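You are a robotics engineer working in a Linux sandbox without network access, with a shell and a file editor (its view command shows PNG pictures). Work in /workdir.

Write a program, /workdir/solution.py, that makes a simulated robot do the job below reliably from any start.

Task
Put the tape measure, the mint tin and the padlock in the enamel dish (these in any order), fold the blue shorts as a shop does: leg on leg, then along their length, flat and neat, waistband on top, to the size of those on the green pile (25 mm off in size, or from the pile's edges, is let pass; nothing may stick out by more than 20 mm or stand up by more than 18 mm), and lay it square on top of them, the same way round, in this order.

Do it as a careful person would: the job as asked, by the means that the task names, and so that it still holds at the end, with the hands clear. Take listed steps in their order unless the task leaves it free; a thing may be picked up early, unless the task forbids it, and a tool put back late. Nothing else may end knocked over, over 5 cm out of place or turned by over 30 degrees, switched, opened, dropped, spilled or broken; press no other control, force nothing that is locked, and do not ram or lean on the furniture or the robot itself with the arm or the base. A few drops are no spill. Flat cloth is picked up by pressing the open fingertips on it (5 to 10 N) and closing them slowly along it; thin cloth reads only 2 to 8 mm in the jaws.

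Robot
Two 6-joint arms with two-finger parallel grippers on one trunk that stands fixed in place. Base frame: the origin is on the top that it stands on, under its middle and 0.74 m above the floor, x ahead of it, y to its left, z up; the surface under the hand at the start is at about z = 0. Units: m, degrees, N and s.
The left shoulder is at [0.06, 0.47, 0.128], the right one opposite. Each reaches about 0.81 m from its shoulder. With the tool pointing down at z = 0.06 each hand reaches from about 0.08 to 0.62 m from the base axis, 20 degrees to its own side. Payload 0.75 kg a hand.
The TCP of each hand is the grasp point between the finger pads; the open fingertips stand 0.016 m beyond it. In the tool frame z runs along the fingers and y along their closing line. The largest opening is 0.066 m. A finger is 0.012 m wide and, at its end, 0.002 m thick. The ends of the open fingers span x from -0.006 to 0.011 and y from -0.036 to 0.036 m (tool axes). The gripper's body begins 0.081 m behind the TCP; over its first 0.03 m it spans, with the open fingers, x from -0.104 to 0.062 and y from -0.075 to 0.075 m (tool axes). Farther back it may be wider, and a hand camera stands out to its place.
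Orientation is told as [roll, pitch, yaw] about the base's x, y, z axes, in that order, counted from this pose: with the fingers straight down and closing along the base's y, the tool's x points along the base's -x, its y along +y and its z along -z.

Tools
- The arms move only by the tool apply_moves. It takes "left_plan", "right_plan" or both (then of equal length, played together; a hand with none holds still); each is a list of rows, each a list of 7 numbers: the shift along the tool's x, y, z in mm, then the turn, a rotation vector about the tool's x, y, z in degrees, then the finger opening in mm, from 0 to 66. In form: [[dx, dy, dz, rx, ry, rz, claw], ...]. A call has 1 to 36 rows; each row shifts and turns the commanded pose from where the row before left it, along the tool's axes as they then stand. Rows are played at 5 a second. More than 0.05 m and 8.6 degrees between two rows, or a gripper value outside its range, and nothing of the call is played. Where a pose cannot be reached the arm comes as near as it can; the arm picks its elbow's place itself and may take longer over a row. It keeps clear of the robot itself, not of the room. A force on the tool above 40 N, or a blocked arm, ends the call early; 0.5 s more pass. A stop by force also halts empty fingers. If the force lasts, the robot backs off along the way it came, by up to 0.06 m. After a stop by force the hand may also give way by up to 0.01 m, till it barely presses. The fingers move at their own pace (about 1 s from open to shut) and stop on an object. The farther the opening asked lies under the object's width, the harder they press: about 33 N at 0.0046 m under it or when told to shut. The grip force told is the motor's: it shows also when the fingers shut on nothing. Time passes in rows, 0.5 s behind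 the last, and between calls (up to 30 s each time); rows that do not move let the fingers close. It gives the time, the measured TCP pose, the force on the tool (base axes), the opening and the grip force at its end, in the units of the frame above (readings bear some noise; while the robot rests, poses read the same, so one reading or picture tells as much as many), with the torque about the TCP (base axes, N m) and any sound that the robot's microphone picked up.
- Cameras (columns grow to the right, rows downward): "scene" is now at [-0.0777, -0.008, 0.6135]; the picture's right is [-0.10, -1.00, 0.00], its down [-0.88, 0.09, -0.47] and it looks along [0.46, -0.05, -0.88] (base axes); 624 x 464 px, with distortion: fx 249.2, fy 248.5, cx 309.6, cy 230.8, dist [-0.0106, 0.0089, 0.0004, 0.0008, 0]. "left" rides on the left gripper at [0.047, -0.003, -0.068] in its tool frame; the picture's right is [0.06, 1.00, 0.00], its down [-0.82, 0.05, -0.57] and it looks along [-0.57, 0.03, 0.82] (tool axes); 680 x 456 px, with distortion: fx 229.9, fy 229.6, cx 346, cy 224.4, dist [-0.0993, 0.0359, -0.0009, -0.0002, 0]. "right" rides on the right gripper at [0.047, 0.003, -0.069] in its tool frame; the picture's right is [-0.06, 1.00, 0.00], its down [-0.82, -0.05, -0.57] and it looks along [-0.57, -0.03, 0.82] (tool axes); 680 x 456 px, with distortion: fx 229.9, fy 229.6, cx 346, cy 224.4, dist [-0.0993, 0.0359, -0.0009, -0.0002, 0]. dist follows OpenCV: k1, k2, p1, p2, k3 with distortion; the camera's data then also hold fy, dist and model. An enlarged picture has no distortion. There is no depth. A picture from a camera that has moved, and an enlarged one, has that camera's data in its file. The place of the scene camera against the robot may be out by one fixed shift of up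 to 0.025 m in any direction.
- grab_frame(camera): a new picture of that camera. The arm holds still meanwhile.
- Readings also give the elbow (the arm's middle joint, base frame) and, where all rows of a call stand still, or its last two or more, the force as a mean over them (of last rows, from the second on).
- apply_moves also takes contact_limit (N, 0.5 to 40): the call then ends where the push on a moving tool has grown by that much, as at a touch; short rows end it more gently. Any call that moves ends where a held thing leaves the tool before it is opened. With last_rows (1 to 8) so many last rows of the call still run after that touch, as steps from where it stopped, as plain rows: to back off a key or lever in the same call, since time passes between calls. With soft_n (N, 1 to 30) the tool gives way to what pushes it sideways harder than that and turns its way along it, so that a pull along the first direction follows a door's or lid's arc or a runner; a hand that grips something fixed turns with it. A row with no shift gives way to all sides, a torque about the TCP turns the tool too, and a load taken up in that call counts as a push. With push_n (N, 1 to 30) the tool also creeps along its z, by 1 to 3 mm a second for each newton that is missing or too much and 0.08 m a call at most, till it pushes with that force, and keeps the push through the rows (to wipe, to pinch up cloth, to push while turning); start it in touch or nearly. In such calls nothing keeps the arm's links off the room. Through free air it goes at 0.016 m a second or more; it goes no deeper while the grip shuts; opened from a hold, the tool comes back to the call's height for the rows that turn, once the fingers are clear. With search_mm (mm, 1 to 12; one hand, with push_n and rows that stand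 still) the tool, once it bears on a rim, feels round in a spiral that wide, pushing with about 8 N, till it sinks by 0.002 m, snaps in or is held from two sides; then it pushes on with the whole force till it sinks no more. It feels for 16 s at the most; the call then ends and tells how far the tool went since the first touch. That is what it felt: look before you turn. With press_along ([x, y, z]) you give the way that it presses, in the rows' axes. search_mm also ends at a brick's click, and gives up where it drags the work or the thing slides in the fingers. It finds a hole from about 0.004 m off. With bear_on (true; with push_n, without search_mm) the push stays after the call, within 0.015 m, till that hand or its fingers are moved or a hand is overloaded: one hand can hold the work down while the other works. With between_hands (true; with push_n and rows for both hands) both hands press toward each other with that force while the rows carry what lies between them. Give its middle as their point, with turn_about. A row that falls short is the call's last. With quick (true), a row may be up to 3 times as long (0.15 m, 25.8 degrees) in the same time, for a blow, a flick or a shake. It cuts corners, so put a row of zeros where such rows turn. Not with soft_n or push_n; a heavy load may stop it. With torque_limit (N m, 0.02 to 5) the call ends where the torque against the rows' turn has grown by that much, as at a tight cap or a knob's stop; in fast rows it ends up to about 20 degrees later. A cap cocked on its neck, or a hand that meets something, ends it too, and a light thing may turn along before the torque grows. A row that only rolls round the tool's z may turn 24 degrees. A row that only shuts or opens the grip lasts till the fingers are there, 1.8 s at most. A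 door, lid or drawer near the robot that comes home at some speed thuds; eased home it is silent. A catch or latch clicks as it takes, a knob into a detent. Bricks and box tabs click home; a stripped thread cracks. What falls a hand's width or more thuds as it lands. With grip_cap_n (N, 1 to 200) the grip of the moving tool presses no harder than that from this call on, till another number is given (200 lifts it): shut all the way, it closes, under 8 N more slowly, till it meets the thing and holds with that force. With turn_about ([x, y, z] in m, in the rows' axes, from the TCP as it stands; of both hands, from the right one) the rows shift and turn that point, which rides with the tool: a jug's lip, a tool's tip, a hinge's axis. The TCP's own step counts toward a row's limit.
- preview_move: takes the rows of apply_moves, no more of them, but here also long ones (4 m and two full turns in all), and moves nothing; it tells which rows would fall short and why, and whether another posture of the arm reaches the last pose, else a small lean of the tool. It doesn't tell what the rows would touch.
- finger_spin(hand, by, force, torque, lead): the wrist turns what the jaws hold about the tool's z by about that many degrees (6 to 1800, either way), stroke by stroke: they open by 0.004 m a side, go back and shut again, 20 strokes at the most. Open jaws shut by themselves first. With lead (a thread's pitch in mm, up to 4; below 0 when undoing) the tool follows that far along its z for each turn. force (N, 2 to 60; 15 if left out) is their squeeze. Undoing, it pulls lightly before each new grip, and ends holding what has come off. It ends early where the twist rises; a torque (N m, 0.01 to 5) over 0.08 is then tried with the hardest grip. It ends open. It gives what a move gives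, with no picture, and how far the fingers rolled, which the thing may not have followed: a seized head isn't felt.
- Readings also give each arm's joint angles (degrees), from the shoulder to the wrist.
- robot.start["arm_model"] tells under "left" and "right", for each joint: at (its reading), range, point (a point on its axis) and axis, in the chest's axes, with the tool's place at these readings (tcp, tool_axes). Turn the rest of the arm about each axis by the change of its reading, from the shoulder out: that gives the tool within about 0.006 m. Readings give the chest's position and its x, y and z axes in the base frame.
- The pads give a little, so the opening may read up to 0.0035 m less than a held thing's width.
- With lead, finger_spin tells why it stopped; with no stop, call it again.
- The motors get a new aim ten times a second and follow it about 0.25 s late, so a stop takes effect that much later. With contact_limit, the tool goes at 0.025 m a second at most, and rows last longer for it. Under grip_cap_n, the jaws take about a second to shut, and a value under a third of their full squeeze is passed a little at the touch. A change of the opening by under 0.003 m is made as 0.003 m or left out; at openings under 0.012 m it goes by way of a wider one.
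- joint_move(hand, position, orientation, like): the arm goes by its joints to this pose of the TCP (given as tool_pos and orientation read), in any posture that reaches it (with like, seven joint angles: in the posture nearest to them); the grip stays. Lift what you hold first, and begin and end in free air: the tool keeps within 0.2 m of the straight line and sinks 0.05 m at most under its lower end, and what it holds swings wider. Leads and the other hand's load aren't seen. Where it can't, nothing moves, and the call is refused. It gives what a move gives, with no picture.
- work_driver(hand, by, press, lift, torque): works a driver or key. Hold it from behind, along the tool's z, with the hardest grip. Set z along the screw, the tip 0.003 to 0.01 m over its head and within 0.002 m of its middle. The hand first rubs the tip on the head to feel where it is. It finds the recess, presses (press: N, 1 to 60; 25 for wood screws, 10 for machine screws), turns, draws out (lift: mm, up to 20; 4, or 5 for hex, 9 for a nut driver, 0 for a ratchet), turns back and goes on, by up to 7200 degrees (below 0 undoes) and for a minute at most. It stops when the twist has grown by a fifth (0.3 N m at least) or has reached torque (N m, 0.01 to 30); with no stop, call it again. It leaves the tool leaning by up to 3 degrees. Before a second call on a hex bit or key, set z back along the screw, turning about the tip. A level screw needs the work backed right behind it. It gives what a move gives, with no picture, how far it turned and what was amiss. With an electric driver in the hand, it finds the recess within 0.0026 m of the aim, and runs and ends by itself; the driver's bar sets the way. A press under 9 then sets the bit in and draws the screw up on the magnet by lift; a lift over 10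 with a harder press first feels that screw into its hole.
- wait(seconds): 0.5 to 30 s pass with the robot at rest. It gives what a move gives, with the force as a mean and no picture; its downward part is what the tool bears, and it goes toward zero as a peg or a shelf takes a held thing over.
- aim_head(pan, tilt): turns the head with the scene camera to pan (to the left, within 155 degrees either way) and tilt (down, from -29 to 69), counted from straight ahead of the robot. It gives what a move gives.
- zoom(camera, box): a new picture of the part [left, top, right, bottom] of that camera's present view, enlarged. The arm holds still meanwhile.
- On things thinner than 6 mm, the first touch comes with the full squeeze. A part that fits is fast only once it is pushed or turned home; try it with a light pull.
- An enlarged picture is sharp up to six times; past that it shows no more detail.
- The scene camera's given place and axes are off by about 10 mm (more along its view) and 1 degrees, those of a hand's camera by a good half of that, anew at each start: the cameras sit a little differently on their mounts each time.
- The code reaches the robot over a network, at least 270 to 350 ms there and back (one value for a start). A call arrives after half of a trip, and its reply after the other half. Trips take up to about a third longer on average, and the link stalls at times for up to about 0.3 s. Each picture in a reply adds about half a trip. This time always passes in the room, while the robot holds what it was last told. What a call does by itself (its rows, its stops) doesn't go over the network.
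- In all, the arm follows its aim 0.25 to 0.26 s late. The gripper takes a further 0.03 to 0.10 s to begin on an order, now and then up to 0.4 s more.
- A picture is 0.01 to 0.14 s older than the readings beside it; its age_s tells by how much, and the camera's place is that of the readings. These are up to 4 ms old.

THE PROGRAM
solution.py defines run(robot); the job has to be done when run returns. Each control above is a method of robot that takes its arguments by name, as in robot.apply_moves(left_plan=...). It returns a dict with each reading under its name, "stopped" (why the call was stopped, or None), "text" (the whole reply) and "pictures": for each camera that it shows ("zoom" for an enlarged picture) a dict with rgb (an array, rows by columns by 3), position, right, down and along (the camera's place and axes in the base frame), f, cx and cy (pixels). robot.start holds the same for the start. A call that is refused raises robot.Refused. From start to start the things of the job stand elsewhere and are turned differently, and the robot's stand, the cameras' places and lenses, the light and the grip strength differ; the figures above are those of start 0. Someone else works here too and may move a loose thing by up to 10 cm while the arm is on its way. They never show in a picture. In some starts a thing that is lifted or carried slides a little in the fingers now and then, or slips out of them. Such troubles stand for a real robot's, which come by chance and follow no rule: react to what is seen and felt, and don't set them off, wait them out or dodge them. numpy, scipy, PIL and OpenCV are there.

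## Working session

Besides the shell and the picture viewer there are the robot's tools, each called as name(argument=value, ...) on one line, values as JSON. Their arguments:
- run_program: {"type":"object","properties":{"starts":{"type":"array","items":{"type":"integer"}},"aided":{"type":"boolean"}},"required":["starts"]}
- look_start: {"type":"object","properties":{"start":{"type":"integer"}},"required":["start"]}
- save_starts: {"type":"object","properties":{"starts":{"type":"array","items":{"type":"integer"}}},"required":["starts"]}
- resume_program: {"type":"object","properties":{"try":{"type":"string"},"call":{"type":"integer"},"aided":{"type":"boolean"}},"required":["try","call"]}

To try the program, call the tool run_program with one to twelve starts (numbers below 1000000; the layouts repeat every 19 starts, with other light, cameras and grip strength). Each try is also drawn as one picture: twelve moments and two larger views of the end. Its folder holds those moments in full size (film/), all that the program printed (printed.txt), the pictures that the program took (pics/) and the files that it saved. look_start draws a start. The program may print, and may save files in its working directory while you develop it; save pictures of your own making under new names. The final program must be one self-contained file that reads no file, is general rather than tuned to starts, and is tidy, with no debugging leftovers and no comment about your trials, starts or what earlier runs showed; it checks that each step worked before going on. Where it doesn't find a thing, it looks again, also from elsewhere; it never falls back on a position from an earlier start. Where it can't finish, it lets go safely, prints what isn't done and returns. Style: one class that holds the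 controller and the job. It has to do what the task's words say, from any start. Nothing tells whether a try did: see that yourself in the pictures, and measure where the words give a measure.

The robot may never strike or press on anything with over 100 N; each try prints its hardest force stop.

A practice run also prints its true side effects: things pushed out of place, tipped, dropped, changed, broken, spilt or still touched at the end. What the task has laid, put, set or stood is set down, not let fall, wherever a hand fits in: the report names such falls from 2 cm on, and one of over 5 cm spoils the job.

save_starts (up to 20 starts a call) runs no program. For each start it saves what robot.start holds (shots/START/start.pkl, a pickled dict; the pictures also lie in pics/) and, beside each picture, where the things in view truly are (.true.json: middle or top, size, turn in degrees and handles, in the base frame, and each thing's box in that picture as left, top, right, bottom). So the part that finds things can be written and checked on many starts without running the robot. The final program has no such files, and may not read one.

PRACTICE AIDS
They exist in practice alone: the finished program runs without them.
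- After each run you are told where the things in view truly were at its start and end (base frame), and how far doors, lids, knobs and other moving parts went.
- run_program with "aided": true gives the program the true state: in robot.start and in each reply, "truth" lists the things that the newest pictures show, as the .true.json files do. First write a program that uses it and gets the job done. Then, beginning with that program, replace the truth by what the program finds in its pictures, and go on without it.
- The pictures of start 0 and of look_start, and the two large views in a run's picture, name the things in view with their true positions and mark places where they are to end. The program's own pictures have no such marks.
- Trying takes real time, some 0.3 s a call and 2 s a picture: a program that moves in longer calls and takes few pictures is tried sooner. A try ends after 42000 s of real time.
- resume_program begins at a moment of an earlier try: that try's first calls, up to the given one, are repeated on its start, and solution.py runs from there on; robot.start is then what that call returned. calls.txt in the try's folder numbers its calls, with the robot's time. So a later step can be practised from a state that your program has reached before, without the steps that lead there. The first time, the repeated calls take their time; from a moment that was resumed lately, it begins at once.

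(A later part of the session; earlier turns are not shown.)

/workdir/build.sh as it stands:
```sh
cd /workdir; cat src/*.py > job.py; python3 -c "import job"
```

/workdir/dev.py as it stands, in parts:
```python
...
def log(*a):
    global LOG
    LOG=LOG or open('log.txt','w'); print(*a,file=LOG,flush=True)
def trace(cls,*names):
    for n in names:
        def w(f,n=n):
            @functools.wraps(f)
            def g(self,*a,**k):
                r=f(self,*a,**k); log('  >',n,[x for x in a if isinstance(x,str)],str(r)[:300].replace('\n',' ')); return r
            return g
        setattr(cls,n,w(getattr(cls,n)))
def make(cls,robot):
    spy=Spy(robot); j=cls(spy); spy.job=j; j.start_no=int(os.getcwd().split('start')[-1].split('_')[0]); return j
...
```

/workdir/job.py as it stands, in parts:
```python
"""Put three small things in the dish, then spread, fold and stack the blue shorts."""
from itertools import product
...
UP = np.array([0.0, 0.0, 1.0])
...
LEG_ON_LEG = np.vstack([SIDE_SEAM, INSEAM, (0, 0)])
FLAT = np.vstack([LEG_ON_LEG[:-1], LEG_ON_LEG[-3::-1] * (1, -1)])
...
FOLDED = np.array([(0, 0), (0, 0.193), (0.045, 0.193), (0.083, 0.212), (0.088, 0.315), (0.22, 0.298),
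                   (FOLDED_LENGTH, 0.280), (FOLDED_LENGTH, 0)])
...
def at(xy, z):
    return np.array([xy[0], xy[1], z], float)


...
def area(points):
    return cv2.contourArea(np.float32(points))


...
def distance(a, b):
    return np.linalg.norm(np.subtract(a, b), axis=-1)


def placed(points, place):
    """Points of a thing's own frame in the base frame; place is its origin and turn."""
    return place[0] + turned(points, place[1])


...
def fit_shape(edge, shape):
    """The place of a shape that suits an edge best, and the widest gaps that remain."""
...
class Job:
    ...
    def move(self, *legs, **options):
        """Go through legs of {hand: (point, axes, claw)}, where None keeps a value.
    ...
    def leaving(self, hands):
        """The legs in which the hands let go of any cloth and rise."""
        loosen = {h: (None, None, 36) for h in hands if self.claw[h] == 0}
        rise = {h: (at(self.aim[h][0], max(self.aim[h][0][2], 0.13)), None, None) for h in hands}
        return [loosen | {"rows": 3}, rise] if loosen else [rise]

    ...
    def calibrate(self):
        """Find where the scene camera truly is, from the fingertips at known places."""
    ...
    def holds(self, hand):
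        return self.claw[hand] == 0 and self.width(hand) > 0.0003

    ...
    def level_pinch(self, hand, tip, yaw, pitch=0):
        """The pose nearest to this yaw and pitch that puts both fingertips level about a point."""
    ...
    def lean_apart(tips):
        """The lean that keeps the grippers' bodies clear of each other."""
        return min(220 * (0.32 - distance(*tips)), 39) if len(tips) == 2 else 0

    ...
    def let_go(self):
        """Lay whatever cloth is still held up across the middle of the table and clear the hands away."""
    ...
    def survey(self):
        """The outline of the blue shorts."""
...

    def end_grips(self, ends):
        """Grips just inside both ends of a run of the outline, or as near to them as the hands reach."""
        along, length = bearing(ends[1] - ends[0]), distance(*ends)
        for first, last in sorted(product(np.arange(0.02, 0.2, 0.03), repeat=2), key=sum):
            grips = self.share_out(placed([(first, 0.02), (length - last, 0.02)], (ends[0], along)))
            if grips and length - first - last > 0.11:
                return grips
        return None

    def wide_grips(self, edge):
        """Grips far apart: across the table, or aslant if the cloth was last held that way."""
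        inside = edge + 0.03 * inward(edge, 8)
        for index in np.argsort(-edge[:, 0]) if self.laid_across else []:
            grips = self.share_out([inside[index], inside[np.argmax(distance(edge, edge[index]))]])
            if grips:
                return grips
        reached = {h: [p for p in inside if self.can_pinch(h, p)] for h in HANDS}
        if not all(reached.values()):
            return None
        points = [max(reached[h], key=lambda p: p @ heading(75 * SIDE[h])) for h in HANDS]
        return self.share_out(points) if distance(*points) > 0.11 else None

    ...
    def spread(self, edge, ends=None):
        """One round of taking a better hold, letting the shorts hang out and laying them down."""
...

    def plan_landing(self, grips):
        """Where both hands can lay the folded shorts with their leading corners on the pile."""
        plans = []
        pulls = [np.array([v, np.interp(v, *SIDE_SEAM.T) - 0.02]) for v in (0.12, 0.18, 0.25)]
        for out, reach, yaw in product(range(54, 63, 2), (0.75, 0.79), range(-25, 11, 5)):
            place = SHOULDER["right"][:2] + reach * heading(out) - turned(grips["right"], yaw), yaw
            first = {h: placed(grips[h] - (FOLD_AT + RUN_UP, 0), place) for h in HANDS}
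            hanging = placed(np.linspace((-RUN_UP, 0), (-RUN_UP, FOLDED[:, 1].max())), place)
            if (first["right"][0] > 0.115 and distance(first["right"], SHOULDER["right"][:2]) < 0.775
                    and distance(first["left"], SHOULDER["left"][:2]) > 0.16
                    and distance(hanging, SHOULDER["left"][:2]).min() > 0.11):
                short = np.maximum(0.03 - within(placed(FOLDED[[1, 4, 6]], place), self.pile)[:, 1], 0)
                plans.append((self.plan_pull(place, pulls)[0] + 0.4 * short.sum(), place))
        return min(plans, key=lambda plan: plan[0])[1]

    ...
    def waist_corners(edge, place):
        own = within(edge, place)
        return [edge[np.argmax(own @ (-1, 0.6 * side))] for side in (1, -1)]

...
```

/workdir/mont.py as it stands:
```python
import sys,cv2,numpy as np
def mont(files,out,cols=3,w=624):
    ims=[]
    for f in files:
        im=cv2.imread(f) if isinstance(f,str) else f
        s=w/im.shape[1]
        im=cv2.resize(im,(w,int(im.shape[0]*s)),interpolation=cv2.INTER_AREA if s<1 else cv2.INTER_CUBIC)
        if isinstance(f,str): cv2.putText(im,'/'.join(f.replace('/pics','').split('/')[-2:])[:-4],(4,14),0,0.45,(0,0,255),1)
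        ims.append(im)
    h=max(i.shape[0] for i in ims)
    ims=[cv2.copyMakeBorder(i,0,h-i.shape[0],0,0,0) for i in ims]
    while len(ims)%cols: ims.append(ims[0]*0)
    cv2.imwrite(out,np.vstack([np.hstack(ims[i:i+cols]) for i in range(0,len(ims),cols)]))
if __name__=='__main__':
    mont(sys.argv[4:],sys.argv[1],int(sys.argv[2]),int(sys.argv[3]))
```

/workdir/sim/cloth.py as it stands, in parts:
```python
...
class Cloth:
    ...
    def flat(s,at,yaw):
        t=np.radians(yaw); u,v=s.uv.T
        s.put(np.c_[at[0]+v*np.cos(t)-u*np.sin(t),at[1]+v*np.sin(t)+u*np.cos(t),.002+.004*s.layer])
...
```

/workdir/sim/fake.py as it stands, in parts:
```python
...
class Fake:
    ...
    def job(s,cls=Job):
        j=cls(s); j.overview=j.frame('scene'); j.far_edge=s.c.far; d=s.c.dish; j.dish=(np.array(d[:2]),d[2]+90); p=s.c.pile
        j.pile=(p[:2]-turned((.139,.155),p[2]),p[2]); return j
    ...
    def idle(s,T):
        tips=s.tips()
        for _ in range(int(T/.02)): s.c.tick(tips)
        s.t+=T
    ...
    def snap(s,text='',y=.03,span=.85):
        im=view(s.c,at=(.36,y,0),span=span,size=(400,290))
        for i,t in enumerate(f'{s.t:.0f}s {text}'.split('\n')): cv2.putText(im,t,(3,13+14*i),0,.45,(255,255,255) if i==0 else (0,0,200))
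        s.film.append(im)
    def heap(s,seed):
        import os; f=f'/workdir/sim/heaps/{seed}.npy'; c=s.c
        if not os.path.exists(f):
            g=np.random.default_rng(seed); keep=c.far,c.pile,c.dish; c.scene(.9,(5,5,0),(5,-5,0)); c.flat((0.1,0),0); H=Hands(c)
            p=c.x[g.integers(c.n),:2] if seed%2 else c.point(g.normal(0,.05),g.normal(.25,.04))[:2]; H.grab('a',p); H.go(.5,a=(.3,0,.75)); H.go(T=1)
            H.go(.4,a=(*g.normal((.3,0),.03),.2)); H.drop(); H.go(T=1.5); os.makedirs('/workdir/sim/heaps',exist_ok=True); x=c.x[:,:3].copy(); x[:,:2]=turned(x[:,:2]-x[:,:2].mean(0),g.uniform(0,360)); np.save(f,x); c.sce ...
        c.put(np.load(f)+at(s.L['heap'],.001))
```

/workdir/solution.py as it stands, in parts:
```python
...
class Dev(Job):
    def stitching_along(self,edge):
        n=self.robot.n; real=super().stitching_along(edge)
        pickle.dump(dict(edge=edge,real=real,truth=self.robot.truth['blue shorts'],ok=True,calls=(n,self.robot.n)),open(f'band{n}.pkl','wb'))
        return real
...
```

```bash
cd /workdir; cat layouts.json | head -c 2500; echo; sed -n 1,200p runs/011_start32/log.txt | cut -c1-200 | sed -n 55,140p
```

```text
{"0": {"pile": [0.416, 0.495, 17.0], "dish": [0.31, -0.36, 90.0], "heap": [0.348, 0.095], "far": null}, "1": {"pile": [0.35, 0.453, 18.0], "dish": [0.327, -0.295, -171.0], "heap": [0.358, 0.049], "far": 0.604}, "2": {"pile": [0.366, 0.449, 11.0], "dish": [0.26, -0.31, 90.0], "heap": [0.354, 0.136], "far": 0.602}, "3": {"pile": [0.343, 0.541, 12.0], "dish": [0.26, -0.31, 90.0], "heap": [0.367, 0.13], "far": null}, "4": {"pile": [0.396, 0.553, -13.0], "dish": [0.31, -0.31, 90.0], "heap": [0.412, 0.06], "far": 0.652}, "5": {"pile": [0.335, 0.604, 8.0], "dish": [0.26, -0.31, 90.0], "heap": [0.337, 0.089], "far": null},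 "6": {"pile": [0.372, 0.485, 7.0], "dish": [0.31, -0.36, 90.0], "heap": [0.378, 0.015], "far": null}, "7": {"pile": [0.347, 0.385, 7.0], "dish": [0.38, -0.334, -29.0], "heap": [0.337, 0.067], "far": 0.654}, "8": {"pile": null, "dish": [0.26, -0.31, 90.0], "heap": [0.299, 0.111], "far": null}, "9": {"pile": [0.361, 0.594, -2.0], "dish": [0.361, -0.381, 11.0], "heap": [0.312, 0.116], "far": 0.608}, "10": {"pile": [0.362, 0.445, -20.0], "dish": [0.392, -0.389, 81.0], "heap": [0.404, 0.053], "far": 0.656}, "11": {"pile": [0.355, 0.506, 3.0], "dish": [0.31, -0.36, 90.0], "heap": [0.385, 0.028], "far": 0.658}, "12": {"pile": [0.34, 0.474, 20.0], "dish": [0.334, -0.347, -180.0], "heap": [0.279, 0.11], "far": null}, "13": {"pile": [0.335, 0.487, 18.0], "dish": [0.26, -0.36, 90.0], "heap": [0.337, 0.065], "far": 0.6}, "14": {"pile": [0.36, 0.544, 2.0], "dish": [0.26, -0.31, 90.0], "heap": [0.225, 0.079], "far": 0.606}, "15": {"pile": [0.334, 0.439, 12.0], "dish": [0.31, -0.31, 90.0], "heap": [0.324, 0.136], "far": 0.652}, "16": {"pile": [0.344, 0.532, -3.0], "dish": [0.26, -0.31, 90.0], "heap": [0.282, 0.111], "far": 0.602}, "17": {"pile": [0.331, 0.466, 11.0], "dish": [0.31, -0.36, 90.0], "heap": [0.386, 0.064], "far": null}, "18": {"pile": [0.328, 0.453, 13.0], "dish": [0.31, -0.36, 90.0], "heap": [0.289, 0.009], "far": 0.656}}
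#51 locate 061_zoom.png 
#52 70.8|211 carry_to_dish r p=[ 0.498 -0.321  0.059] e=[2. 1. 4.] F=[0.8, 0.3, 1.8] w=64.0 
#53 71.8|214 settle r p=[ 0.496 -0.322  0.056] e=[2. 2. 1.] F=[0.9, 0.2, 1.5] w=64.0 
#54 still_below 065_right.png 
#55 74.0|221 carry_to_dish r p=[ 0.496 -0.321  0.023] e=[3. 3. 4.] F=[0.8, 0.0, 0.9] w=64.0 
#56 76.3|228 carry_to_dish r p=[ 0.496 -0.322  0.021] e=[2. 2. 2.] F=[1.3, 0.3, 6.6] w=48.3 
#57 81.0|243 carry_to_dish r p=[ 0.238 -0.334  0.059] e=[ 3. -0. -0.] F=[2.8, 1.8, -0.3] w=48.3 
#58 82.1|246 settle r p=[ 0.235 -0.333  0.059] e=[ 3.  0. -0.] F=[3.3, 1.9, -1.2] w=48.3 
#59 83.7|252 carry_to_dish r p=[ 0.235 -0.333  0.026] e=[3. 1. 4.] F=[0.9, -1.3, 3.9] w=48.3 
#60 85.1|255 carry_to_dish r p=[ 0.235 -0.334  0.025] e=[3. 0. 3.] F=[-0.6, -0.7, 1.2] w=56.4 
#61 89.6|265 park r p=[ 0.299 -0.519  0.297] e=[-1.  1. -3.] F=[-3.0, 0.1, -2.6] w=56.4 
#62 locate 076_zoom.png 
#63 locate 077_zoom.png 
#64 inspect_dish 078_zoom.png 
#65 find_pile 079_zoom.png 
#66 survey 080_scene.png 
#67 survey 081_zoom.png 
  area 0.21
  fits [((array([ 0.1753, -0.1364]), 37.95533196138849), 0.2616169336075448), ((array([0.0655, 0.0454]), -24.14000953417421), 0.12913601920669582), ((array([ 0.1863, -0.0482]), -6.632154750419746), 0.
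#68 96.9|318 pinch l p=[0.374 0.167 0.033] e=[ 2. -2.  8.] F=[-1.7, -0.2, 7.4] w=39.7 
#68 96.9|318 pinch r p=[ 0.366 -0.028  0.032] e=[-3.  4.  7.] F=[-1.0, 0.4, 4.7] w=39.4 
#69 104.5|828 pinch l p=[0.376 0.168 0.032] e=[ 4. -1.  7.] F=[-0.8, 1.1, 6.8] w=7.0 
#69 104.5|828 pinch r p=[ 0.367 -0.028  0.024] e=[-1.  4. -1.] F=[-0.9, 0.6, 7.0] w=5.4 
#70 109.4|1042 carry l p=[0.386 0.14  0.519] e=[-4. -3. -9.] F=[-3.9, 1.9, -6.2] w=4.1 
#70 109.4|1042 carry r p=[ 0.388 -0.061  0.516] e=[ -2.   4. -11.] F=[-3.7, -2.9, -6.6] w=1.9 
#71 hang 086_scene.png ([[0.493, -0.036, 0.277], [0.408, 0.142, 0.345], [0.371, 0.162, 0.219], [0.436, -0.051, 0.169]], [0.376, 0.014, 0.182], 0.15, 0.522)
  > hang [] (0.23386605974131836, 0.387)
#72 115.6|1257 carry l p=[0.141 0.163 0.028] e=[ 7. -1.  1.] F=[-0.2, -3.3, 4.1] w=4.6 
#72 115.6|1257 carry r p=[ 0.139 -0.08   0.031] e=[6. 4. 5.] F=[0.3, 1.4, 7.2] w=1.9 
#73 survey 089_scene.png ([[0.349, -0.167, 0.041], [0.307, 0.178, 0.023], [0.391, 0.148, 0.001], [0.431, -0.133, 0.01]], [0.433, 0.03, 0.028], 0.45, 0.06)
#74 survey 090_zoom.png ([[0.349, -0.167, 0.042], [0.307, 0.178, 0.023], [0.391, 0.148, 0.001], [0.431, -0.133, 0.01]], [0.433, 0.03, 0.028], 0.45, 0.06)
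  area 0.38
#75 stitching_along 091_zoom.png ([[0.349, -0.167, 0.042], [0.307, 0.178, 0.023], [0.391, 0.148, 0.001], [0.431, -0.133, 0.01]], [0.433, 0.03, 0.028], 0.45, 0.06)
#76 stitching_along 092_zoom.png ([[0.349, -0.167, 0.042], [0.307, 0.178, 0.023], [0.391, 0.148, 0.001], [0.431, -0.133, 0.01]], [0.433, 0.03, 0.028], 0.45, 0.06)
  oracle True real>0.007: 88
  > find_waistband [] [array([ 0.4312, -0.1393]), array([0.4263, 0.1613])]
#77 132.1|1605 pinch l p=[0.416 0.156 0.02 ] e=[6. 5. 1.] F=[0.8, -0.2, 3.0] w=36.2 
#77 132.1|1605 pinch r p=[ 0.419 -0.13   0.026] e=[ 4. -1.  6.] F=[-0.2, -0.8, 9.5] w=36.2 
#78 139.3|1775 pinch l p=[0.413 0.151 0.018] e=[ 2. -0. -1.] F=[-2.5, 0.7, 8.2] w=0.0 
#78 139.3|1775 pinch r p=[ 0.415 -0.129  0.025] e=[0. 1. 5.] F=[-0.8, -0.5, 7.0] w=4.1 
#79 141.9|1836 pinch l p=[0.415 0.156 0.021] e=[5. 5. 2.] F=[0.3, 0.4, 1.4] w=55.9 
#80 145.4|1933 pinch l p=[0.412 0.15  0.018] e=[ 1. -1. -1.] F=[-1.0, -0.2, 6.2] w=3.2 
#81 148.9|2008 carry l p=[0.386 0.175 0.525] e=[-5. -2. -4.] F=[-2.2, 2.7, -6.7] w=3.2 
#81 148.9|2008 carry r p=[ 0.392 -0.1    0.521] e=[ 1. -1. -7.] F=[-2.1, -4.1, -7.3] w=3.8 
#82 hang 101_scene.png ([[0.492, -0.107, 0.064], [0.334, 0.179, 0.057], [0.403, 0.16, 0.511], [0.405, -0.095, 0.508]], [0.431, 0.058, 0.465], 0.17, 0.537)
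  > hang [] (0.28567573778651584, 0.46499999999999997)
  > folding_lane [] 0.135
#83 156.4|2142 carry l p=[0.14  0.284 0.03 ] e=[7. 3. 2.] F=[2.0, 1.0, 1.4] w=3.0 
#83 156.4|2142 carry r p=[ 0.137 -0.013  0.029] e=[ 2. -1.  1.] F=[0.5, 0.1, 2.4] w=3.8 
#84 172.4|2411 park l p=[0.218 0.658 0.236] e=[-2. -2. -4.] F=[-1.7, -1.1, -2.7] w=30.2 
#84 172.4|2411 park r p=[ 0.297 -0.519  0.294] e=[-3.  1. -6.] F=[-1.9, 0.9, -3.4] w=29.7 
#85 survey 105_scene.png ([[0.58, -0.117, 0.016], [0.536, 0.309, 0.001], [0.138, 0.276, 0.01], [0.14, -0.02, 0.016]], [0.112, 0.144, 0.003], 0.77, 0.051)
#86 survey 106_zoom.png ([[0.58, -0.117, 0.016], [0.536, 0.309, 0.001], [0.138, 0.276, 0.01], [0.14, -0.02, 0.016]], [0.112, 0.144, 0.003], 0.77, 0.051)
  area 0.78
  fits [((array([0.1121, 0.1353]), 3.1190817765708054), 0.10984525300114414), ((array([0.0591, 0.1297]), -36.516048126708675), 0.16350865163159017), ((array([0.1373, 0.0121]), -21.18064190279705), 0.1
#87 stitching_along 107_zoom.png ([[0.58, -0.117, 0.016], [0.536, 0.309, 0.001], [0.138, 0.276, 0.01], [0.14, -0.02, 0.016]], [0.112, 0.144, 0.003], 0.77, 0.051)
#88 stitching_along 108_zoom.png ([[0.58, -0.117, 0.016], [0.536, 0.309, 0.001], [0.138, 0.276, 0.01], [0.14, -0.02, 0.016]], [0.112, 0.144, 0.003], 0.77, 0.051)
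#89 stitching_along 109_zoom.png ([[0.58, -0.117, 0.016], [0.536, 0.309, 0.001], [0.138, 0.276, 0.01], [0.14, -0.02, 0.016]], [0.112, 0.144, 0.003], 0.77, 0.051)
#90 stitching_along 110_zoom.png ([[0.58, -0.117, 0.016], [0.536, 0.309, 0.001], [0.138, 0.276, 0.01], [0.14, -0.02, 0.016]], [0.112, 0.144, 0.003], 0.77, 0.051)
  oracle True real>0.007: 64
  > find_waistband [] [array([0.1249, 0.3016]), array([ 0.139 , -0.0233])]
#91 183.1|2448 pinch l p=[0.147 0.294 0.02 ] e=[5. 3. 1.] F=[0.3, -0.2, 2.7] w=34.3 
#91 183.1|2448 pinch r p=[ 0.158 -0.011  0.023] e=[3. 0. 3.] F=[0.3, -0.2, 8.3] w=35.6 
#92 190.7|2656 pinch l p=[0.147 0.292 0.02 ] e=[6. 1. 1.] F=[2.0, -0.3, 6.9] w=2.7 
#92 190.7|2656 pinch r p=[ 0.152 -0.01   0.022] e=[-2.  1.  3.] F=[-1.2, -0.8, 8.2] w=2.4 
#93 194.5|2743 carry l p=[0.384 0.187 0.526] e=[-6. -3. -3.] F=[-3.4, 1.1, -6.3] w=2.7 
#93 194.5|2743 carry r p=[ 0.389 -0.11   0.521] e=[-2.  2. -7.] F=[-3.0, -3.6, -7.5] w=2.2 
#94 hang 116_scene.png ([[0.5, -0.087, 0.041], [0.423, 0.233, 0.078], [0.388, 0.167, 0.529], [0.39, -0.097, 0.499]], [0.311, 0.068, 0.449], 0.21, 0.535)
#95 196.0|2770 carry l p=[0.387 0.209 0.525] e=[-4. -6. -5.] F=[-1.3, 0.5, -5.0] w=2.7 
#95 196.0|2770 carry r p=[ 0.393 -0.13   0.518] e=[  2.   7. -11.] F=[1.7, 3.1, 3.8] w=2.2 
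#96 hang 118_scene.png ([[0.474, -0.162, 0.031], [0.372, 0.257, 0.076], [0.391, 0.19, 0.525], [0.396, -0.118, 0.496]], [0.338, 0.068, 0.478], 0.17, 0.531)
  > hang [] (0.3504716603821324, 0.46499999999999997)
  > folding_lane [] 0.135
#97 202.7|2891 carry l p=[0.139 0.317 0.031] e=[6. 3. 4.] F=[1.2, 0.2, 1.4] w=2.4 
#97 202.7|2891 carry r p=[ 0.137 -0.044  0.03 ] e=[ 3. -0.  3.] F=[1.0, 0.7, 1.1] w=2.2 
#98 209.6|2944 park l p=[0.219 0.659 0.239] e=[-1. -1. -1.] F=[-1.4, -2.0, -2.7] w=30.0 
#98 209.6|2944 park r p=[ 0.297 -0.518  0.296] e=[-3.  2. -4.] F=[-1.9, 1.3, -2.5] w=30.2 
#99 survey 122_scene.png ([[0.616, -0.099, 0.015], [0.543, 0.348, 0.002], [0.128, 0.3, 0.017], [0.139, -0.036, 0.01]], [0.124, 0.161, 0.002], 0.84, 0.058)
#100 survey 123_zoom.png ([[0.616, -0.099, 0.015], [0.543, 0.348, 0.002], [0.128, 0.3, 0.017], [0.139, -0.036, 0.01]], [0.124, 0.161, 0.002], 0.84, 0.058)
  area 0.85
  fits [((array([0.1219, 0.1389]), 4.215995979727325), 0.09711276505376217), ((array([0.0703, 0.1113]), -33.87172973399099), 0.17903138845519506), ((array([ 0.1562, -0.0016]), -19.890357889653565), 0.
#101 216.2|2968 pinch l p=[ 0.54  -0.072  0.014] e=[ 4.  8. -0.] F=[-6.6, 6.7, 4.5] w=30.0 
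#101 216.2|2968 pinch r p=[ 0.162 -0.038  0.022] e=[ 3. -1.  7.] F=[-1.4, -5.7, 10.9] w=30.0 
#102 219.6|3045 pinch l p=[ 0.543 -0.076  0.014] e=[ 7.  3. -1.] F=[-2.1, 1.3, 7.0] w=0.0 
#102 219.6|3045 pinch r p=[ 0.164 -0.036  0.023] e=[5. 1. 7.] F=[0.4, -2.2, 7.0] w=3.2 
#103 222.4|3108 pinch l p=[ 0.542 -0.073  0.014] e=[ 5.  6. -1.] F=[-5.6, 5.5, 5.9] w=50.5 
```

```bash
cd /workdir
grep -q "def run(self)" src/40_cloth.py || cat >> src/40_cloth.py <<'EOF'
    def run(self):
        steps = {"the things into the dish": self.fill_dish, "the shorts folded and on the pile": self.stack_shorts}
        try:
            self.calibrate()
            for name, step in list(steps.items()):
                step()
                del steps[name]
        except (Unfinished, self.robot.Refused) as problem:
            self.let_go()
            print(f"Not done: {', '.join(steps)} ({problem}).")

EOF
sh build.sh; tail -22 job.py
cat > sol012.py <<'EOF'
import sys; sys.path.insert(0,'/workdir')
from dev import *
import job
class Stop(Exception): pass
class Dev(Job):
    def stitching_along(self,edge):
        n=self.robot.n; real=super().stitching_along(edge)
        pickle.dump(dict(edge=edge,real=real,truth=self.robot.truth['blue shorts'],ok=True,calls=(n,self.robot.n)),open(f'band{n}.pkl','wb'))
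        return real
    def take(self,grips,edge,**how):
        if self.light and self.rounds==1 and area(edge)<.27*area(FLAT):
            tips={h:at(p,.020) for h,(p,_) in grips.items()}; pitch=self.lean_apart(list(tips.values()))
            poses={h:self.level_pinch(h,tips[h],grips[h][1],pitch) for h in grips}
            above={h:(p+.07*UP-.034*a[:,2],a,50) for h,(p,a) in poses.items()}
            self.move(*self.leaving(grips),above|{'speed':.24},{h:(p,None,None) for h,(p,_) in poses.items()}|{'speed':.14},{h:(None,None,0) for h in grips})
            if all(self.holds(h) for h in grips): return
            grips={h:g for h,g in grips.items() if not self.holds(h)}
        super().take(grips,edge,**how)
    def advance(self):
        edge=self.survey(); log('  area',round(area(edge)/area(FLAT),2))
        if time.time()-self.robot.t0>5000: raise Stop('time')
        fits=[fit_shape(edge,s) for s in (FLAT,LEG_ON_LEG,FOLDED)]; log('  fits',[(np.round(p[0],3),round(p[1]),round(m,3)) for p,m in fits])
        tols=[.06+.015*self.flat,.08 if self.stage==1 else .045,.07 if self.stage>=2 else .02]
        for k,action in enumerate((self.fold_legs,self.fold_across,self.square_up)):
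            place,misfit=fits[k]
            if misfit<tols[k]:
                if k==2:
                    err=distance(placed(FOLDED,place),placed(FOLDED,self.pile)).max(); log('  err',err)
                    if err<.018: return True
                    self.pulls+=1
                    if self.pulls>3: raise Stop('pulls')
                self.stage=k+1; action(edge,place); return False
        if self.stage: raise Stop('regress')
        self.rounds+=1
        if self.rounds>7: raise Stop('rounds')
        near=area(edge)>.72*area(FLAT); self.flat+=near
        self.spread(edge,self.waist_corners(edge,fits[0][0]) if near else None)
trace(Dev,'hang','find_waistband','plan_landing','folding_lane','wide_grips','end_grips')
def run(robot):
    j=make(Dev,robot); k=[38,39,42,43,45,46,47,48,50,51,52,54].index(j.start_no)
    job.TENSION=(2,3,5)[k%3]; j.light=k%2; log('variant',job.TENSION,j.light)
    j.flat=j.stage=j.pulls=j.rounds=0
    try: j.run()
    except Stop as e: log('STOP',e); print('STOP',e)
    except Exception: log(traceback.format_exc()); print(traceback.format_exc()[-300:])
    log('pile',j.pile)
EOF
cp sol012.py solution.py
export OMP_NUM_THREADS=1 OPENBLAS_NUM_THREADS=1
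cat sim/f1.py
```

```text
            try:
                if self.advance():
                    return
            except Setback as setback:
                print(f"Looking at the shorts again: {setback}.")
                self.let_go()
        raise Unfinished("the shorts did not come out neat")

    def run(self):
        steps = {"the things into the dish": self.fill_dish, "the shorts folded and on the pile": self.stack_shorts}
        try:
            self.calibrate()
            for name, step in list(steps.items()):
                step()
                del steps[name]
        except (Unfinished, self.robot.Refused) as problem:
            self.let_go()
            print(f"Not done: {', '.join(steps)} ({problem}).")


def run(robot):
    Job(robot).run()
from fake import *
from multiprocessing import Pool
import traceback,time
def run(k):
    r=Fake(k,k); j=r.job(); c=r.c
    c.flat((.12,.04),0); c.x[:,2]+=.036; r.idle(1); t0=time.time()
    try:
        e=j.survey(); j.spread(e,j.waist_corners(e,fit_shape(e,FLAT)[0])); r.snap(str(k),.2)
        for n in range(4):
            try:
                if j.advance(): r.note('done'); break
            except Setback as e: r.note(str(e)); j.let_go()
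            r.snap(f'top {c.x[:,2].max():.3f}\nL{r.uv.get("left")}\nR{r.uv.get("right")}',.3)
    except Exception: traceback.print_exc()
    print(k,round(r.t),round(time.time()-t0),r.notes,flush=True)
    return (r.film+[r.film[0]*0]*5)[:5]
mont(sum(Pool(2).map(run,map(int,sys.argv[1:]),1),[]),'/workdir/v/a.png',5,360)
```

```bash
cd /workdir; export OMP_NUM_THREADS=1 OPENBLAS_NUM_THREADS=1
cat > sim/smoke.py <<'EOF'
"""dev: run the dev solution's cloth part on the local model to catch crashes"""
import os,sys; os.makedirs('/tmp/s_start39',exist_ok=True); os.chdir('/tmp/s_start39')
sys.path.insert(0,'/workdir/sim')
from fake import *
import solution as S, time, traceback
r=Fake(1,1); r.heap(1); r.n=0; r.t0=time.time(); r.truth={'blue shorts':{}}
j=r.job(S.Dev); j.light=1; j.flat=j.stage=j.pulls=j.rounds=0; j.k=int(sys.argv[1]) if sys.argv[1:] else 0
for n in range(6):
    if n==2: r.c.flat((.125,.135),0); r.c.x[:,2]+=.036; r.idle(1)
    try:
        if j.advance(): print('done'); break
    except Setback as e: print(e); j.let_go()
    except S.Stop as e: print('stop',e); break
    r.snap(str(n),.2)
print(r.t,r.notes); mont(r.film,'/workdir/v/a.png',3,360)
EOF
timeout 550 python3 sim/smoke.py; cut -c1-220 /tmp/s_start39/log.txt
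```

```text
115.06000000000056 ['13 arms collide', '15 taut', '30 taut', '34 taut', '38 taut']
  area 0.23
  fits [(array([ 0.22 , -0.152]), 41, 0.235), (array([0.074, 0.005]), -20, 0.125), (array([ 0.173, -0.006]), -31, 0.077)]
  > wide_grips [] {'left': (array([0.394 , 0.1379]), -93.77965963374962), 'right': (array([ 0.3833, -0.0244]), 86.2203403662504)}
  > hang [] (0.15264030330981315, 0.295)
  area 0.28
  fits [(array([ 0.163, -0.129]), 40, 0.223), (array([ 0.133, -0.187]), 29, 0.136), (array([ 0.231, -0.145]), 34, 0.068)]
  > find_waistband [] None
  > wide_grips [] {'left': (array([0.482 , 0.0715]), -153.60721525323066), 'right': (array([ 0.1771, -0.0799]), 26.392784746769333)}
  > hang [] (0.32084414213326684, 0.385)
  area 0.94
  fits [(array([0.123, 0.133]), 0, 0.016), (array([ 0.21 , -0.077]), 32, 0.238), (array([ 0.234, -0.018]), 19, 0.224)]
  area 0.47
  fits [(array([0.156, 0.362]), -32, 0.26), (array([0.116, 0.148]), -2, 0.013), (array([0.186, 0.241]), -33, 0.095)]
  > plan_landing [] (array([0.2275, 0.1299]), 5)
  area 0.34
  fits [(array([0.199, 0.255]), 20, 0.225), (array([0.178, 0.097]), 9, 0.08), (array([0.273, 0.136]), 0, 0.045)]
  err 0.22794441993199752
  area 0.34
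  fits [(array([0.201, 0.261]), 29, 0.234), (array([0.213, 0.176]), 30, 0.081), (array([0.294, 0.246]), 25, 0.044)]
  err 0.03325505227237806
```

run_program(starts=[38,39,42,43,45,46,47,48,50,51,52,54], aided=true)

```text
start 38: the program ran to its end; ended at 258 s after 119 calls; force stops 0; side effects: none; picture: runs/012_start38/film.png
truly, at the start (base frame, m): tape measure middle [0.599, -0.27, 0.01], turned 73.0 degrees; pocket dish top [0.31, -0.36, 0.004], turned 90.0 degrees; mint tin middle [0.535, -0.19, 0.009], turned -136.0 degrees; padlock middle [0.454, -0.405, 0.008], turned -123.0 degrees; blue shorts middle [0.348, 0.095, 0.029], its own corners (two of the hem, then the upper outer ends) [[0.425, 0.04, 0.008], [0.425, 0.157, 0.001], [0.272, 0.11, 0.002], [0.384, 0.003, 0.005]], the middle of its top edge [0.278, 0.004, 0.002], 20% lying open; enamel dish middle [0.31, -0.36, 0.013], turned 90.0 degrees
truly, at the end (base frame, m): tape measure middle [0.281, -0.337, 0.014], turned -179.0 degrees; pocket dish top [0.31, -0.36, 0.004], turned 90.0 degrees; mint tin middle [0.354, -0.364, 0.013], turned -88.0 degrees; padlock middle [0.284, -0.386, 0.012], turned 94.0 degrees; blue shorts middle [0.338, 0.071, 0.019], its own corners (two of the hem, then the upper outer ends) [[0.206, -0.169, 0.007], [0.255, 0.307, 0.008], [0.248, 0.133, 0.016], [0.471, 0.062, 0.062]], the middle of its top edge [0.29, 0.092, 0.025], 38% lying open; enamel dish middle [0.31, -0.36, 0.013], turned 90.0 degrees; folded green shorts middle [0.416, 0.495, 0.024], turned 107.0 degrees; folded green shorts middle [0.422, 0.498, 0.008], turned 105.0 degrees; clay flower pot middle [-0.11, 0.62, 0.05], turned 90.0 degrees
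Looking at the shorts again: the cloth slipped.
STOP time

start 39: the program ran to its end; ended at 260 s after 120 calls; force stops 0; side effects: padlock was let fall 3 cm into its place; picture: runs/012_start39/film.png
truly, at the start (base frame, m): tape measure middle [0.492, -0.327, 0.01], turned -167.0 degrees; pocket dish top [0.327, -0.295, 0.004], turned -171.0 degrees; mint tin middle [0.533, -0.205, 0.009], turned 61.0 degrees; padlock middle [0.35, -0.138, 0.008], turned -84.0 degrees; blue shorts middle [0.358, 0.049, 0.029], its own corners (two of the hem, then the upper outer ends) [[0.432, -0.01, 0.008], [0.439, 0.107, 0.001], [0.283, 0.068, 0.002], [0.389, -0.045, 0.005]], the middle of its top edge [0.283, -0.038, 0.002], 20% lying open; enamel dish middle [0.327, -0.295, 0.013], turned -171.0 degrees
truly, at the end (base frame, m): tape measure middle [0.347, -0.261, 0.014], turned -172.0 degrees; pocket dish top [0.327, -0.295, 0.004], turned -171.0 degrees; mint tin middle [0.334, -0.336, 0.013], turned 6.0 degrees; padlock middle [0.302, -0.257, 0.012], turned -3.0 degrees; blue shorts middle [0.324, 0.16, 0.016], its own corners (two of the hem, then the upper outer ends) [[0.524, 0.304, 0.001], [0.561, 0.013, 0.002], [0.136, 0.023, 0.044], [0.184, 0.201, 0.033]], the middle of its top edge [0.21, 0.042, 0.042], 63% lying open; folded green shorts middle [0.35, 0.453, 0.024], turned 108.0 degrees; folded green shorts middle [0.357, 0.455, 0.008], turned 105.0 degrees; enamel dish middle [0.327, -0.295, 0.013], turned -171.0 degrees
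Looking at the shorts again: the cloth slipped.
STOP time

start 42: the program ran to its end; ended at 279 s after 140 calls; force stops 0; side effects: none; picture: runs/012_start42/film.png
truly, at the start (base frame, m): tape measure middle [0.58, -0.204, 0.01], turned -61.0 degrees; pocket dish top [0.31, -0.31, 0.004], turned 90.0 degrees; mint tin middle [0.331, -0.151, 0.009], turned -139.0 degrees; padlock middle [0.42, -0.421, 0.008], turned 83.0 degrees; blue shorts middle [0.412, 0.06, 0.029], its own corners (two of the hem, then the upper outer ends) [[0.494, 0.012, 0.008], [0.483, 0.129, 0.001], [0.335, 0.066, 0.002], [0.457, -0.028, 0.005]], the middle of its top edge [0.351, -0.038, 0.002], 20% lying open; enamel dish middle [0.31, -0.31, 0.013], turned 90.0 degrees
truly, at the end (base frame, m): tape measure middle [0.281, -0.287, 0.014], turned -6.0 degrees; pocket dish top [0.31, -0.31, 0.004], turned 90.0 degrees; mint tin middle [0.353, -0.31, 0.013], turned -93.0 degrees; padlock middle [0.282, -0.334, 0.012], turned 88.0 degrees; blue shorts middle [0.375, 0.049, 0.009], its own corners (two of the hem, then the upper outer ends) [[0.65, 0.236, 0.01], [0.586, -0.102, 0.003], [0.141, -0.071, 0.022], [0.204, 0.123, 0.031]], the middle of its top edge [0.263, -0.032, 0.018], 69% lying open; folded green shorts middle [0.396, 0.553, 0.024], turned 77.0 degrees; folded green shorts middle [0.399, 0.554, 0.008], turned 75.0 degrees; enamel dish middle [0.31, -0.31, 0.013], turned 90.0 degrees
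STOP time

start 43: the program ran to its end; ended at 293 s after 126 calls; force stops 0; side effects: none; picture: runs/012_start43/film.png
truly, at the start (base frame, m): tape measure middle [0.393, -0.428, 0.01], turned -7.0 degrees; pocket dish top [0.26, -0.31, 0.004], turned 90.0 degrees; mint tin middle [0.418, -0.257, 0.009], turned 69.0 degrees; padlock middle [0.484, -0.143, 0.008], turned 164.0 degrees; blue shorts middle [0.337, 0.089, 0.029], its own corners (two of the hem, then the upper outer ends) [[0.418, 0.038, 0.008], [0.41, 0.155, 0.001], [0.26, 0.098, 0.002], [0.379, -0.001, 0.005]], the middle of its top edge [0.273, -0.007, 0.002], 20% lying open; enamel dish middle [0.26, -0.31, 0.013], turned 90.0 degrees
truly, at the end (base frame, m): tape measure middle [0.228, -0.281, 0.014], turned 87.0 degrees; pocket dish top [0.26, -0.31, 0.004], turned 90.0 degrees; mint tin middle [0.3, -0.308, 0.013], turned 87.0 degrees; padlock middle [0.229, -0.333, 0.012], turned 88.0 degrees; blue shorts middle [0.373, 0.038, 0.011], its own corners (two of the hem, then the upper outer ends) [[0.63, 0.199, -0.031], [0.564, -0.12, 0.004], [0.147, -0.044, 0.008], [0.219, 0.074, 0.011]], the middle of its top edge [0.23, -0.022, 0.033], 62% lying open; folded green shorts middle [0.335, 0.604, 0.024], turned 98.0 degrees; folded green shorts middle [0.34, 0.613, 0.008], turned 95.0 degrees; enamel dish middle [0.26, -0.31, 0.013], turned 90.0 degrees
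STOP time

start 45: the program ran to its end; ended at 291 s after 145 calls; force stops 0; side effects: none; picture: runs/012_start45/film.png
truly, at the start (base frame, m): tape measure middle [0.567, -0.36, 0.01], turned -29.0 degrees; pocket dish top [0.38, -0.334, 0.004], turned -29.0 degrees; mint tin middle [0.529, -0.228, 0.009], turned 160.0 degrees; padlock middle [0.607, -0.278, 0.008], turned -13.0 degrees; blue shorts middle [0.337, 0.067, 0.029], its own corners (two of the hem, then the upper outer ends) [[0.395, -0.009, 0.008], [0.429, 0.102, 0.001], [0.269, 0.102, 0.002], [0.344, -0.032, 0.005]], the middle of its top edge [0.243, 0.0, 0.002], 20% lying open; enamel dish middle [0.38, -0.334, 0.013], turned -29.0 degrees; folded green shorts middle [0.347, 0.385, 0.024], turned 97.0 degrees; folded green shorts middle [0.352, 0.394, 0.008], turned 94.0 degrees
truly, at the end (base frame, m): tape measure middle [0.348, -0.35, 0.014], turned -26.0 degrees; pocket dish top [0.38, -0.334, 0.004], turned -29.0 degrees; mint tin middle [0.402, -0.298, 0.013], turned 153.0 degrees; padlock middle [0.394, -0.371, 0.012], turned 152.0 degrees; blue shorts middle [0.312, 0.011, 0.014], its own corners (two of the hem, then the upper outer ends) [[0.599, -0.122, 0.013], [0.198, 0.276, 0.027], [0.339, -0.035, 0.001], [0.166, -0.115, 0.042]], the middle of its top edge [0.209, -0.08, 0.004], 54% lying open; enamel dish middle [0.38, -0.334, 0.013], turned -29.0 degrees; folded green shorts middle [0.354, 0.388, 0.024], turned 100.0 degrees; folded green shorts middle [0.357, 0.395, 0.008], turned 98.0 degrees
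STOP time

start 46: the program ran to its end; ended at 319 s after 150 calls; force stops 0; side effects: none; picture: runs/012_start46/film.png
truly, at the start (base frame, m): tape measure middle [0.462, -0.456, 0.01], turned 122.0 degrees; pocket dish top [0.26, -0.31, 0.004], turned 90.0 degrees; mint tin middle [0.538, -0.289, 0.009], turned -50.0 degrees; padlock middle [0.52, -0.205, 0.008], turned 82.0 degrees; blue shorts middle [0.299, 0.111, 0.029], its own corners (two of the hem, then the upper outer ends) [[0.356, 0.034, 0.008], [0.392, 0.145, 0.001], [0.232, 0.147, 0.002], [0.305, 0.012, 0.005]], the middle of its top edge [0.204, 0.045, 0.002], 20% lying open; enamel dish middle [0.26, -0.31, 0.013], turned 90.0 degrees
truly, at the end (base frame, m): tape measure middle [0.233, -0.29, 0.014], turned 179.0 degrees; pocket dish top [0.26, -0.31, 0.004], turned 90.0 degrees; mint tin middle [0.304, -0.311, 0.013], turned 88.0 degrees; padlock middle [0.229, -0.337, 0.012], turned 90.0 degrees; blue shorts middle [0.377, 0.043, 0.008], its own corners (two of the hem, then the upper outer ends) [[0.221, 0.301, 0.018], [0.204, -0.205, 0.025], [0.578, -0.13, 0.011], [0.566, 0.215, 0.005]], the middle of its top edge [0.58, 0.045, 0.002], 66% lying open; folded green shorts middle [0.354, 0.567, 0.024], turned 84.0 degrees; folded green shorts middle [0.362, 0.572, 0.008], turned 81.0 degrees; enamel dish middle [0.26, -0.31, 0.013], turned 90.0 degrees
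STOP time

start 47: the program ran to its end; ended at 269 s after 119 calls; force stops 0; side effects: none; picture: runs/012_start47/film.png
truly, at the start (base frame, m): tape measure middle [0.457, -0.229, 0.01], turned -102.0 degrees; pocket dish top [0.361, -0.381, 0.004], turned 11.0 degrees; mint tin middle [0.541, -0.254, 0.009], turned 156.0 degrees; padlock middle [0.446, -0.078, 0.008], turned 19.0 degrees; blue shorts middle [0.312, 0.116, 0.029], its own corners (two of the hem, then the upper outer ends) [[0.37, 0.04, 0.008], [0.404, 0.153, 0.001], [0.244, 0.151, 0.002], [0.32, 0.017, 0.005]], the middle of its top edge [0.219, 0.048, 0.002], 20% lying open; enamel dish middle [0.361, -0.381, 0.013], turned 11.0 degrees
truly, at the end (base frame, m): tape measure middle [0.382, -0.347, 0.014], turned -79.0 degrees; pocket dish top [0.361, -0.381, 0.004], turned 11.0 degrees; mint tin middle [0.372, -0.421, 0.013], turned -169.0 degrees; padlock middle [0.334, -0.354, 0.012], turned 12.0 degrees; blue shorts middle [0.316, 0.027, 0.019], its own corners (two of the hem, then the upper outer ends) [[0.5, -0.051, 0.001], [0.295, 0.159, 0.037], [0.436, 0.052, 0.01], [0.265, -0.091, 0.058]], the middle of its top edge [0.288, -0.06, 0.029], 37% lying open; folded green shorts middle [0.361, 0.594, 0.024], turned 88.0 degrees; folded green shorts middle [0.369, 0.604, 0.008], turned 85.0 degrees; enamel dish middle [0.361, -0.381, 0.013], turned 11.0 degrees
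Looking at the shorts again: the cloth slipped.
Looking at the shorts again: the cloth slipped.
Looking at the shorts again: the cloth slipped.
STOP time

start 48: the program ran to its end; ended at 242 s after 107 calls; force stops 0; side effects: none; picture: runs/012_start48/film.png
truly, at the start (base frame, m): tape measure middle [0.528, -0.382, 0.01], turned 67.0 degrees; pocket dish top [0.392, -0.389, 0.004], turned 81.0 degrees; mint tin middle [0.421, -0.15, 0.009], turned -42.0 degrees; padlock middle [0.548, -0.252, 0.008], turned 18.0 degrees; blue shorts middle [0.404, 0.053, 0.029], its own corners (two of the hem, then the upper outer ends) [[0.456, -0.026, 0.008], [0.499, 0.083, 0.001], [0.339, 0.094, 0.002], [0.405, -0.046, 0.005]], the middle of its top edge [0.306, -0.007, 0.002], 20% lying open; enamel dish middle [0.392, -0.389, 0.013], turned 81.0 degrees
truly, at the end (base frame, m): tape measure middle [0.366, -0.36, 0.014], turned 172.0 degrees; pocket dish top [0.392, -0.389, 0.004], turned 81.0 degrees; mint tin middle [0.435, -0.395, 0.013], turned 83.0 degrees; padlock middle [0.363, -0.412, 0.012], turned 83.0 degrees; blue shorts middle [0.39, 0.061, 0.016], its own corners (two of the hem, then the upper outer ends) [[0.466, 0.095, 0.006], [0.191, -0.147, 0.017], [0.215, 0.156, 0.044], [0.375, 0.192, 0.012]], the middle of its top edge [0.274, 0.119, 0.001], 47% lying open; enamel dish middle [0.392, -0.389, 0.013], turned 81.0 degrees; folded green shorts middle [0.362, 0.445, 0.024], turned 70.0 degrees; folded green shorts middle [0.361, 0.442, 0.008], turned 68.0 degrees
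STOP time

start 50: the program ran to its end; ended at 269 s after 127 calls; force stops 1, the hardest at 50 N; side effects: none; picture: runs/012_start50/film.png
truly, at the start (base frame, m): tape measure middle [0.527, -0.387, 0.01], turned 129.0 degrees; pocket dish top [0.334, -0.347, 0.004], turned -180.0 degrees; mint tin middle [0.544, -0.277, 0.009], turned 85.0 degrees; padlock middle [0.386, -0.177, 0.008], turned 41.0 degrees; blue shorts middle [0.279, 0.11, 0.029], its own corners (two of the hem, then the upper outer ends) [[0.351, 0.048, 0.008], [0.362, 0.165, 0.001], [0.205, 0.131, 0.002], [0.307, 0.015, 0.005]], the middle of its top edge [0.201, 0.025, 0.002], 20% lying open; folded green shorts middle [0.34, 0.474, 0.024], turned 110.0 degrees; folded green shorts middle [0.348, 0.475, 0.008], turned 107.0 degrees; enamel dish middle [0.334, -0.347, 0.013], turned -180.0 degrees
truly, at the end (base frame, m): tape measure middle [0.36, -0.314, 0.014], turned 89.0 degrees; pocket dish top [0.334, -0.347, 0.004], turned -180.0 degrees; mint tin middle [0.332, -0.389, 0.013], turned 0.0 degrees; padlock middle [0.31, -0.318, 0.012], turned 0.0 degrees; blue shorts middle [0.333, 0.135, 0.011], its own corners (two of the hem, then the upper outer ends) [[0.545, 0.327, 0.001], [0.537, -0.034, 0.002], [0.135, -0.007, 0.042], [0.139, 0.296, 0.028]], the middle of its top edge [0.146, 0.151, 0.015], 74% lying open; folded green shorts middle [0.34, 0.474, 0.024], turned 110.0 degrees; folded green shorts middle [0.348, 0.475, 0.008], turned 107.0 degrees; enamel dish middle [0.334, -0.347, 0.013], turned -180.0 degrees
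Looking at the shorts again: stopped in row 23 (left hand): the force on the tool passed its limit at 50 N (the readings are from after the stop); the commanded pose is now the measured one.
STOP time

start 51: the program ran to its end; ended at 277 s after 128 calls; force stops 0; side effects: none; picture: runs/012_start51/film.png
truly, at the start (base frame, m): tape measure middle [0.498, -0.328, 0.01], turned -109.0 degrees; pocket dish top [0.26, -0.36, 0.004], turned 90.0 degrees; mint tin middle [0.267, -0.472, 0.009], turned 22.0 degrees; padlock middle [0.418, -0.266, 0.008], turned 136.0 degrees; blue shorts middle [0.337, 0.066, 0.029], its own corners (two of the hem, then the upper outer ends) [[0.393, -0.011, 0.008], [0.43, 0.1, 0.001], [0.27, 0.103, 0.002], [0.343, -0.033, 0.005]], the middle of its top edge [0.242, 0.001, 0.002], 20% lying open; folded green shorts middle [0.335, 0.487, 0.024], turned 108.0 degrees; folded green shorts middle [0.342, 0.489, 0.008], turned 105.0 degrees; enamel dish middle [0.26, -0.36, 0.013], turned 90.0 degrees
truly, at the end (base frame, m): tape measure middle [0.243, -0.332, 0.014], turned -5.0 degrees; pocket dish top [0.264, -0.36, 0.004], turned 90.0 degrees; mint tin middle [0.31, -0.36, 0.013], turned 94.0 degrees; padlock middle [0.235, -0.388, 0.012], turned 94.0 degrees; blue shorts middle [0.373, 0.088, 0.017], its own corners (two of the hem, then the upper outer ends) [[0.405, 0.311, 0.017], [0.193, -0.143, 0.04], [0.495, -0.014, 0.001], [0.551, 0.207, 0.001]], the middle of its top edge [0.514, 0.122, 0.002], 51% lying open; folded green shorts middle [0.335, 0.487, 0.024], turned 108.0 degrees; folded green shorts middle [0.342, 0.489, 0.008], turned 105.0 degrees; enamel dish middle [0.264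, -0.36, 0.013], turned 90.0 degrees
STOP time

start 52: the program ran to its end; ended at 278 s after 131 calls; force stops 0; side effects: none; picture: runs/012_start52/film.png
truly, at the start (base frame, m): tape measure middle [0.496, -0.394, 0.01], turned 89.0 degrees; pocket dish top [0.26, -0.31, 0.004], turned 90.0 degrees; mint tin middle [0.413, -0.193, 0.009], turned 94.0 degrees; padlock middle [0.419, -0.361, 0.008], turned 104.0 degrees; blue shorts middle [0.225, 0.079, 0.029], its own corners (two of the hem, then the upper outer ends) [[0.305, 0.028, 0.008], [0.298, 0.145, 0.001], [0.148, 0.088, 0.002], [0.267, -0.011, 0.005]], the middle of its top edge [0.16, -0.017, 0.002], 20% lying open; folded green shorts middle [0.36, 0.544, 0.024], turned 92.0 degrees; folded green shorts middle [0.366, 0.557, 0.008], turned 90.0 degrees; enamel dish middle [0.26, -0.31, 0.013], turned 90.0 degrees
truly, at the end (base frame, m): tape measure middle [0.234, -0.29, 0.014], turned -179.0 degrees; pocket dish top [0.26, -0.31, 0.004], turned 90.0 degrees; mint tin middle [0.306, -0.307, 0.013], turned 91.0 degrees; padlock middle [0.234, -0.339, 0.012], turned 91.0 degrees; blue shorts middle [0.303, 0.111, 0.014], its own corners (two of the hem, then the upper outer ends) [[0.251, -0.237, 0.005], [0.445, 0.341, 0.005], [0.257, 0.35, 0.009], [0.461, 0.105, 0.015]], the middle of its top edge [0.355, 0.232, 0.021], 51% lying open; folded green shorts middle [0.36, 0.544, 0.024], turned 92.0 degrees; folded green shorts middle [0.366, 0.557, 0.008], turned 90.0 degrees; enamel dish middle [0.26, -0.31, 0.013], turned 90.0 degrees
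STOP time

start 54: the program ran to its end; ended at 273 s after 136 calls; force stops 0; side effects: none; picture: runs/012_start54/film.png
truly, at the start (base frame, m): tape measure middle [0.518, -0.327, 0.01], turned 97.0 degrees; pocket dish top [0.26, -0.31, 0.004], turned 90.0 degrees; mint tin middle [0.334, -0.116, 0.009], turned 34.0 degrees; padlock middle [0.406, -0.401, 0.008], turned 139.0 degrees; blue shorts middle [0.282, 0.111, 0.029], its own corners (two of the hem, then the upper outer ends) [[0.35, 0.045, 0.008], [0.368, 0.161, 0.001], [0.209, 0.136, 0.002], [0.304, 0.015, 0.005]], the middle of its top edge [0.199, 0.031, 0.002], 20% lying open; enamel dish middle [0.26, -0.31, 0.013], turned 90.0 degrees
truly, at the end (base frame, m): tape measure middle [0.226, -0.283, 0.014], turned 179.0 degrees; pocket dish top [0.26, -0.31, 0.004], turned 90.0 degrees; mint tin middle [0.302, -0.309, 0.013], turned 83.0 degrees; padlock middle [0.23, -0.332, 0.012], turned 86.0 degrees; blue shorts middle [0.307, 0.027, 0.012], its own corners (two of the hem, then the upper outer ends) [[0.34, -0.246, 0.016], [0.403, -0.088, 0.035], [0.163, 0.27, 0.017], [0.439, 0.166, 0.022]], the middle of its top edge [0.27, 0.127, 0.003], 46% lying open; folded green shorts middle [0.344, 0.532, 0.024], turned 87.0 degrees; folded green shorts middle [0.353, 0.54, 0.008], turned 84.0 degrees; enamel dish middle [0.26, -0.31, 0.013], turned 90.0 degrees
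Looking at the shorts again: the cloth slipped.
STOP time
```

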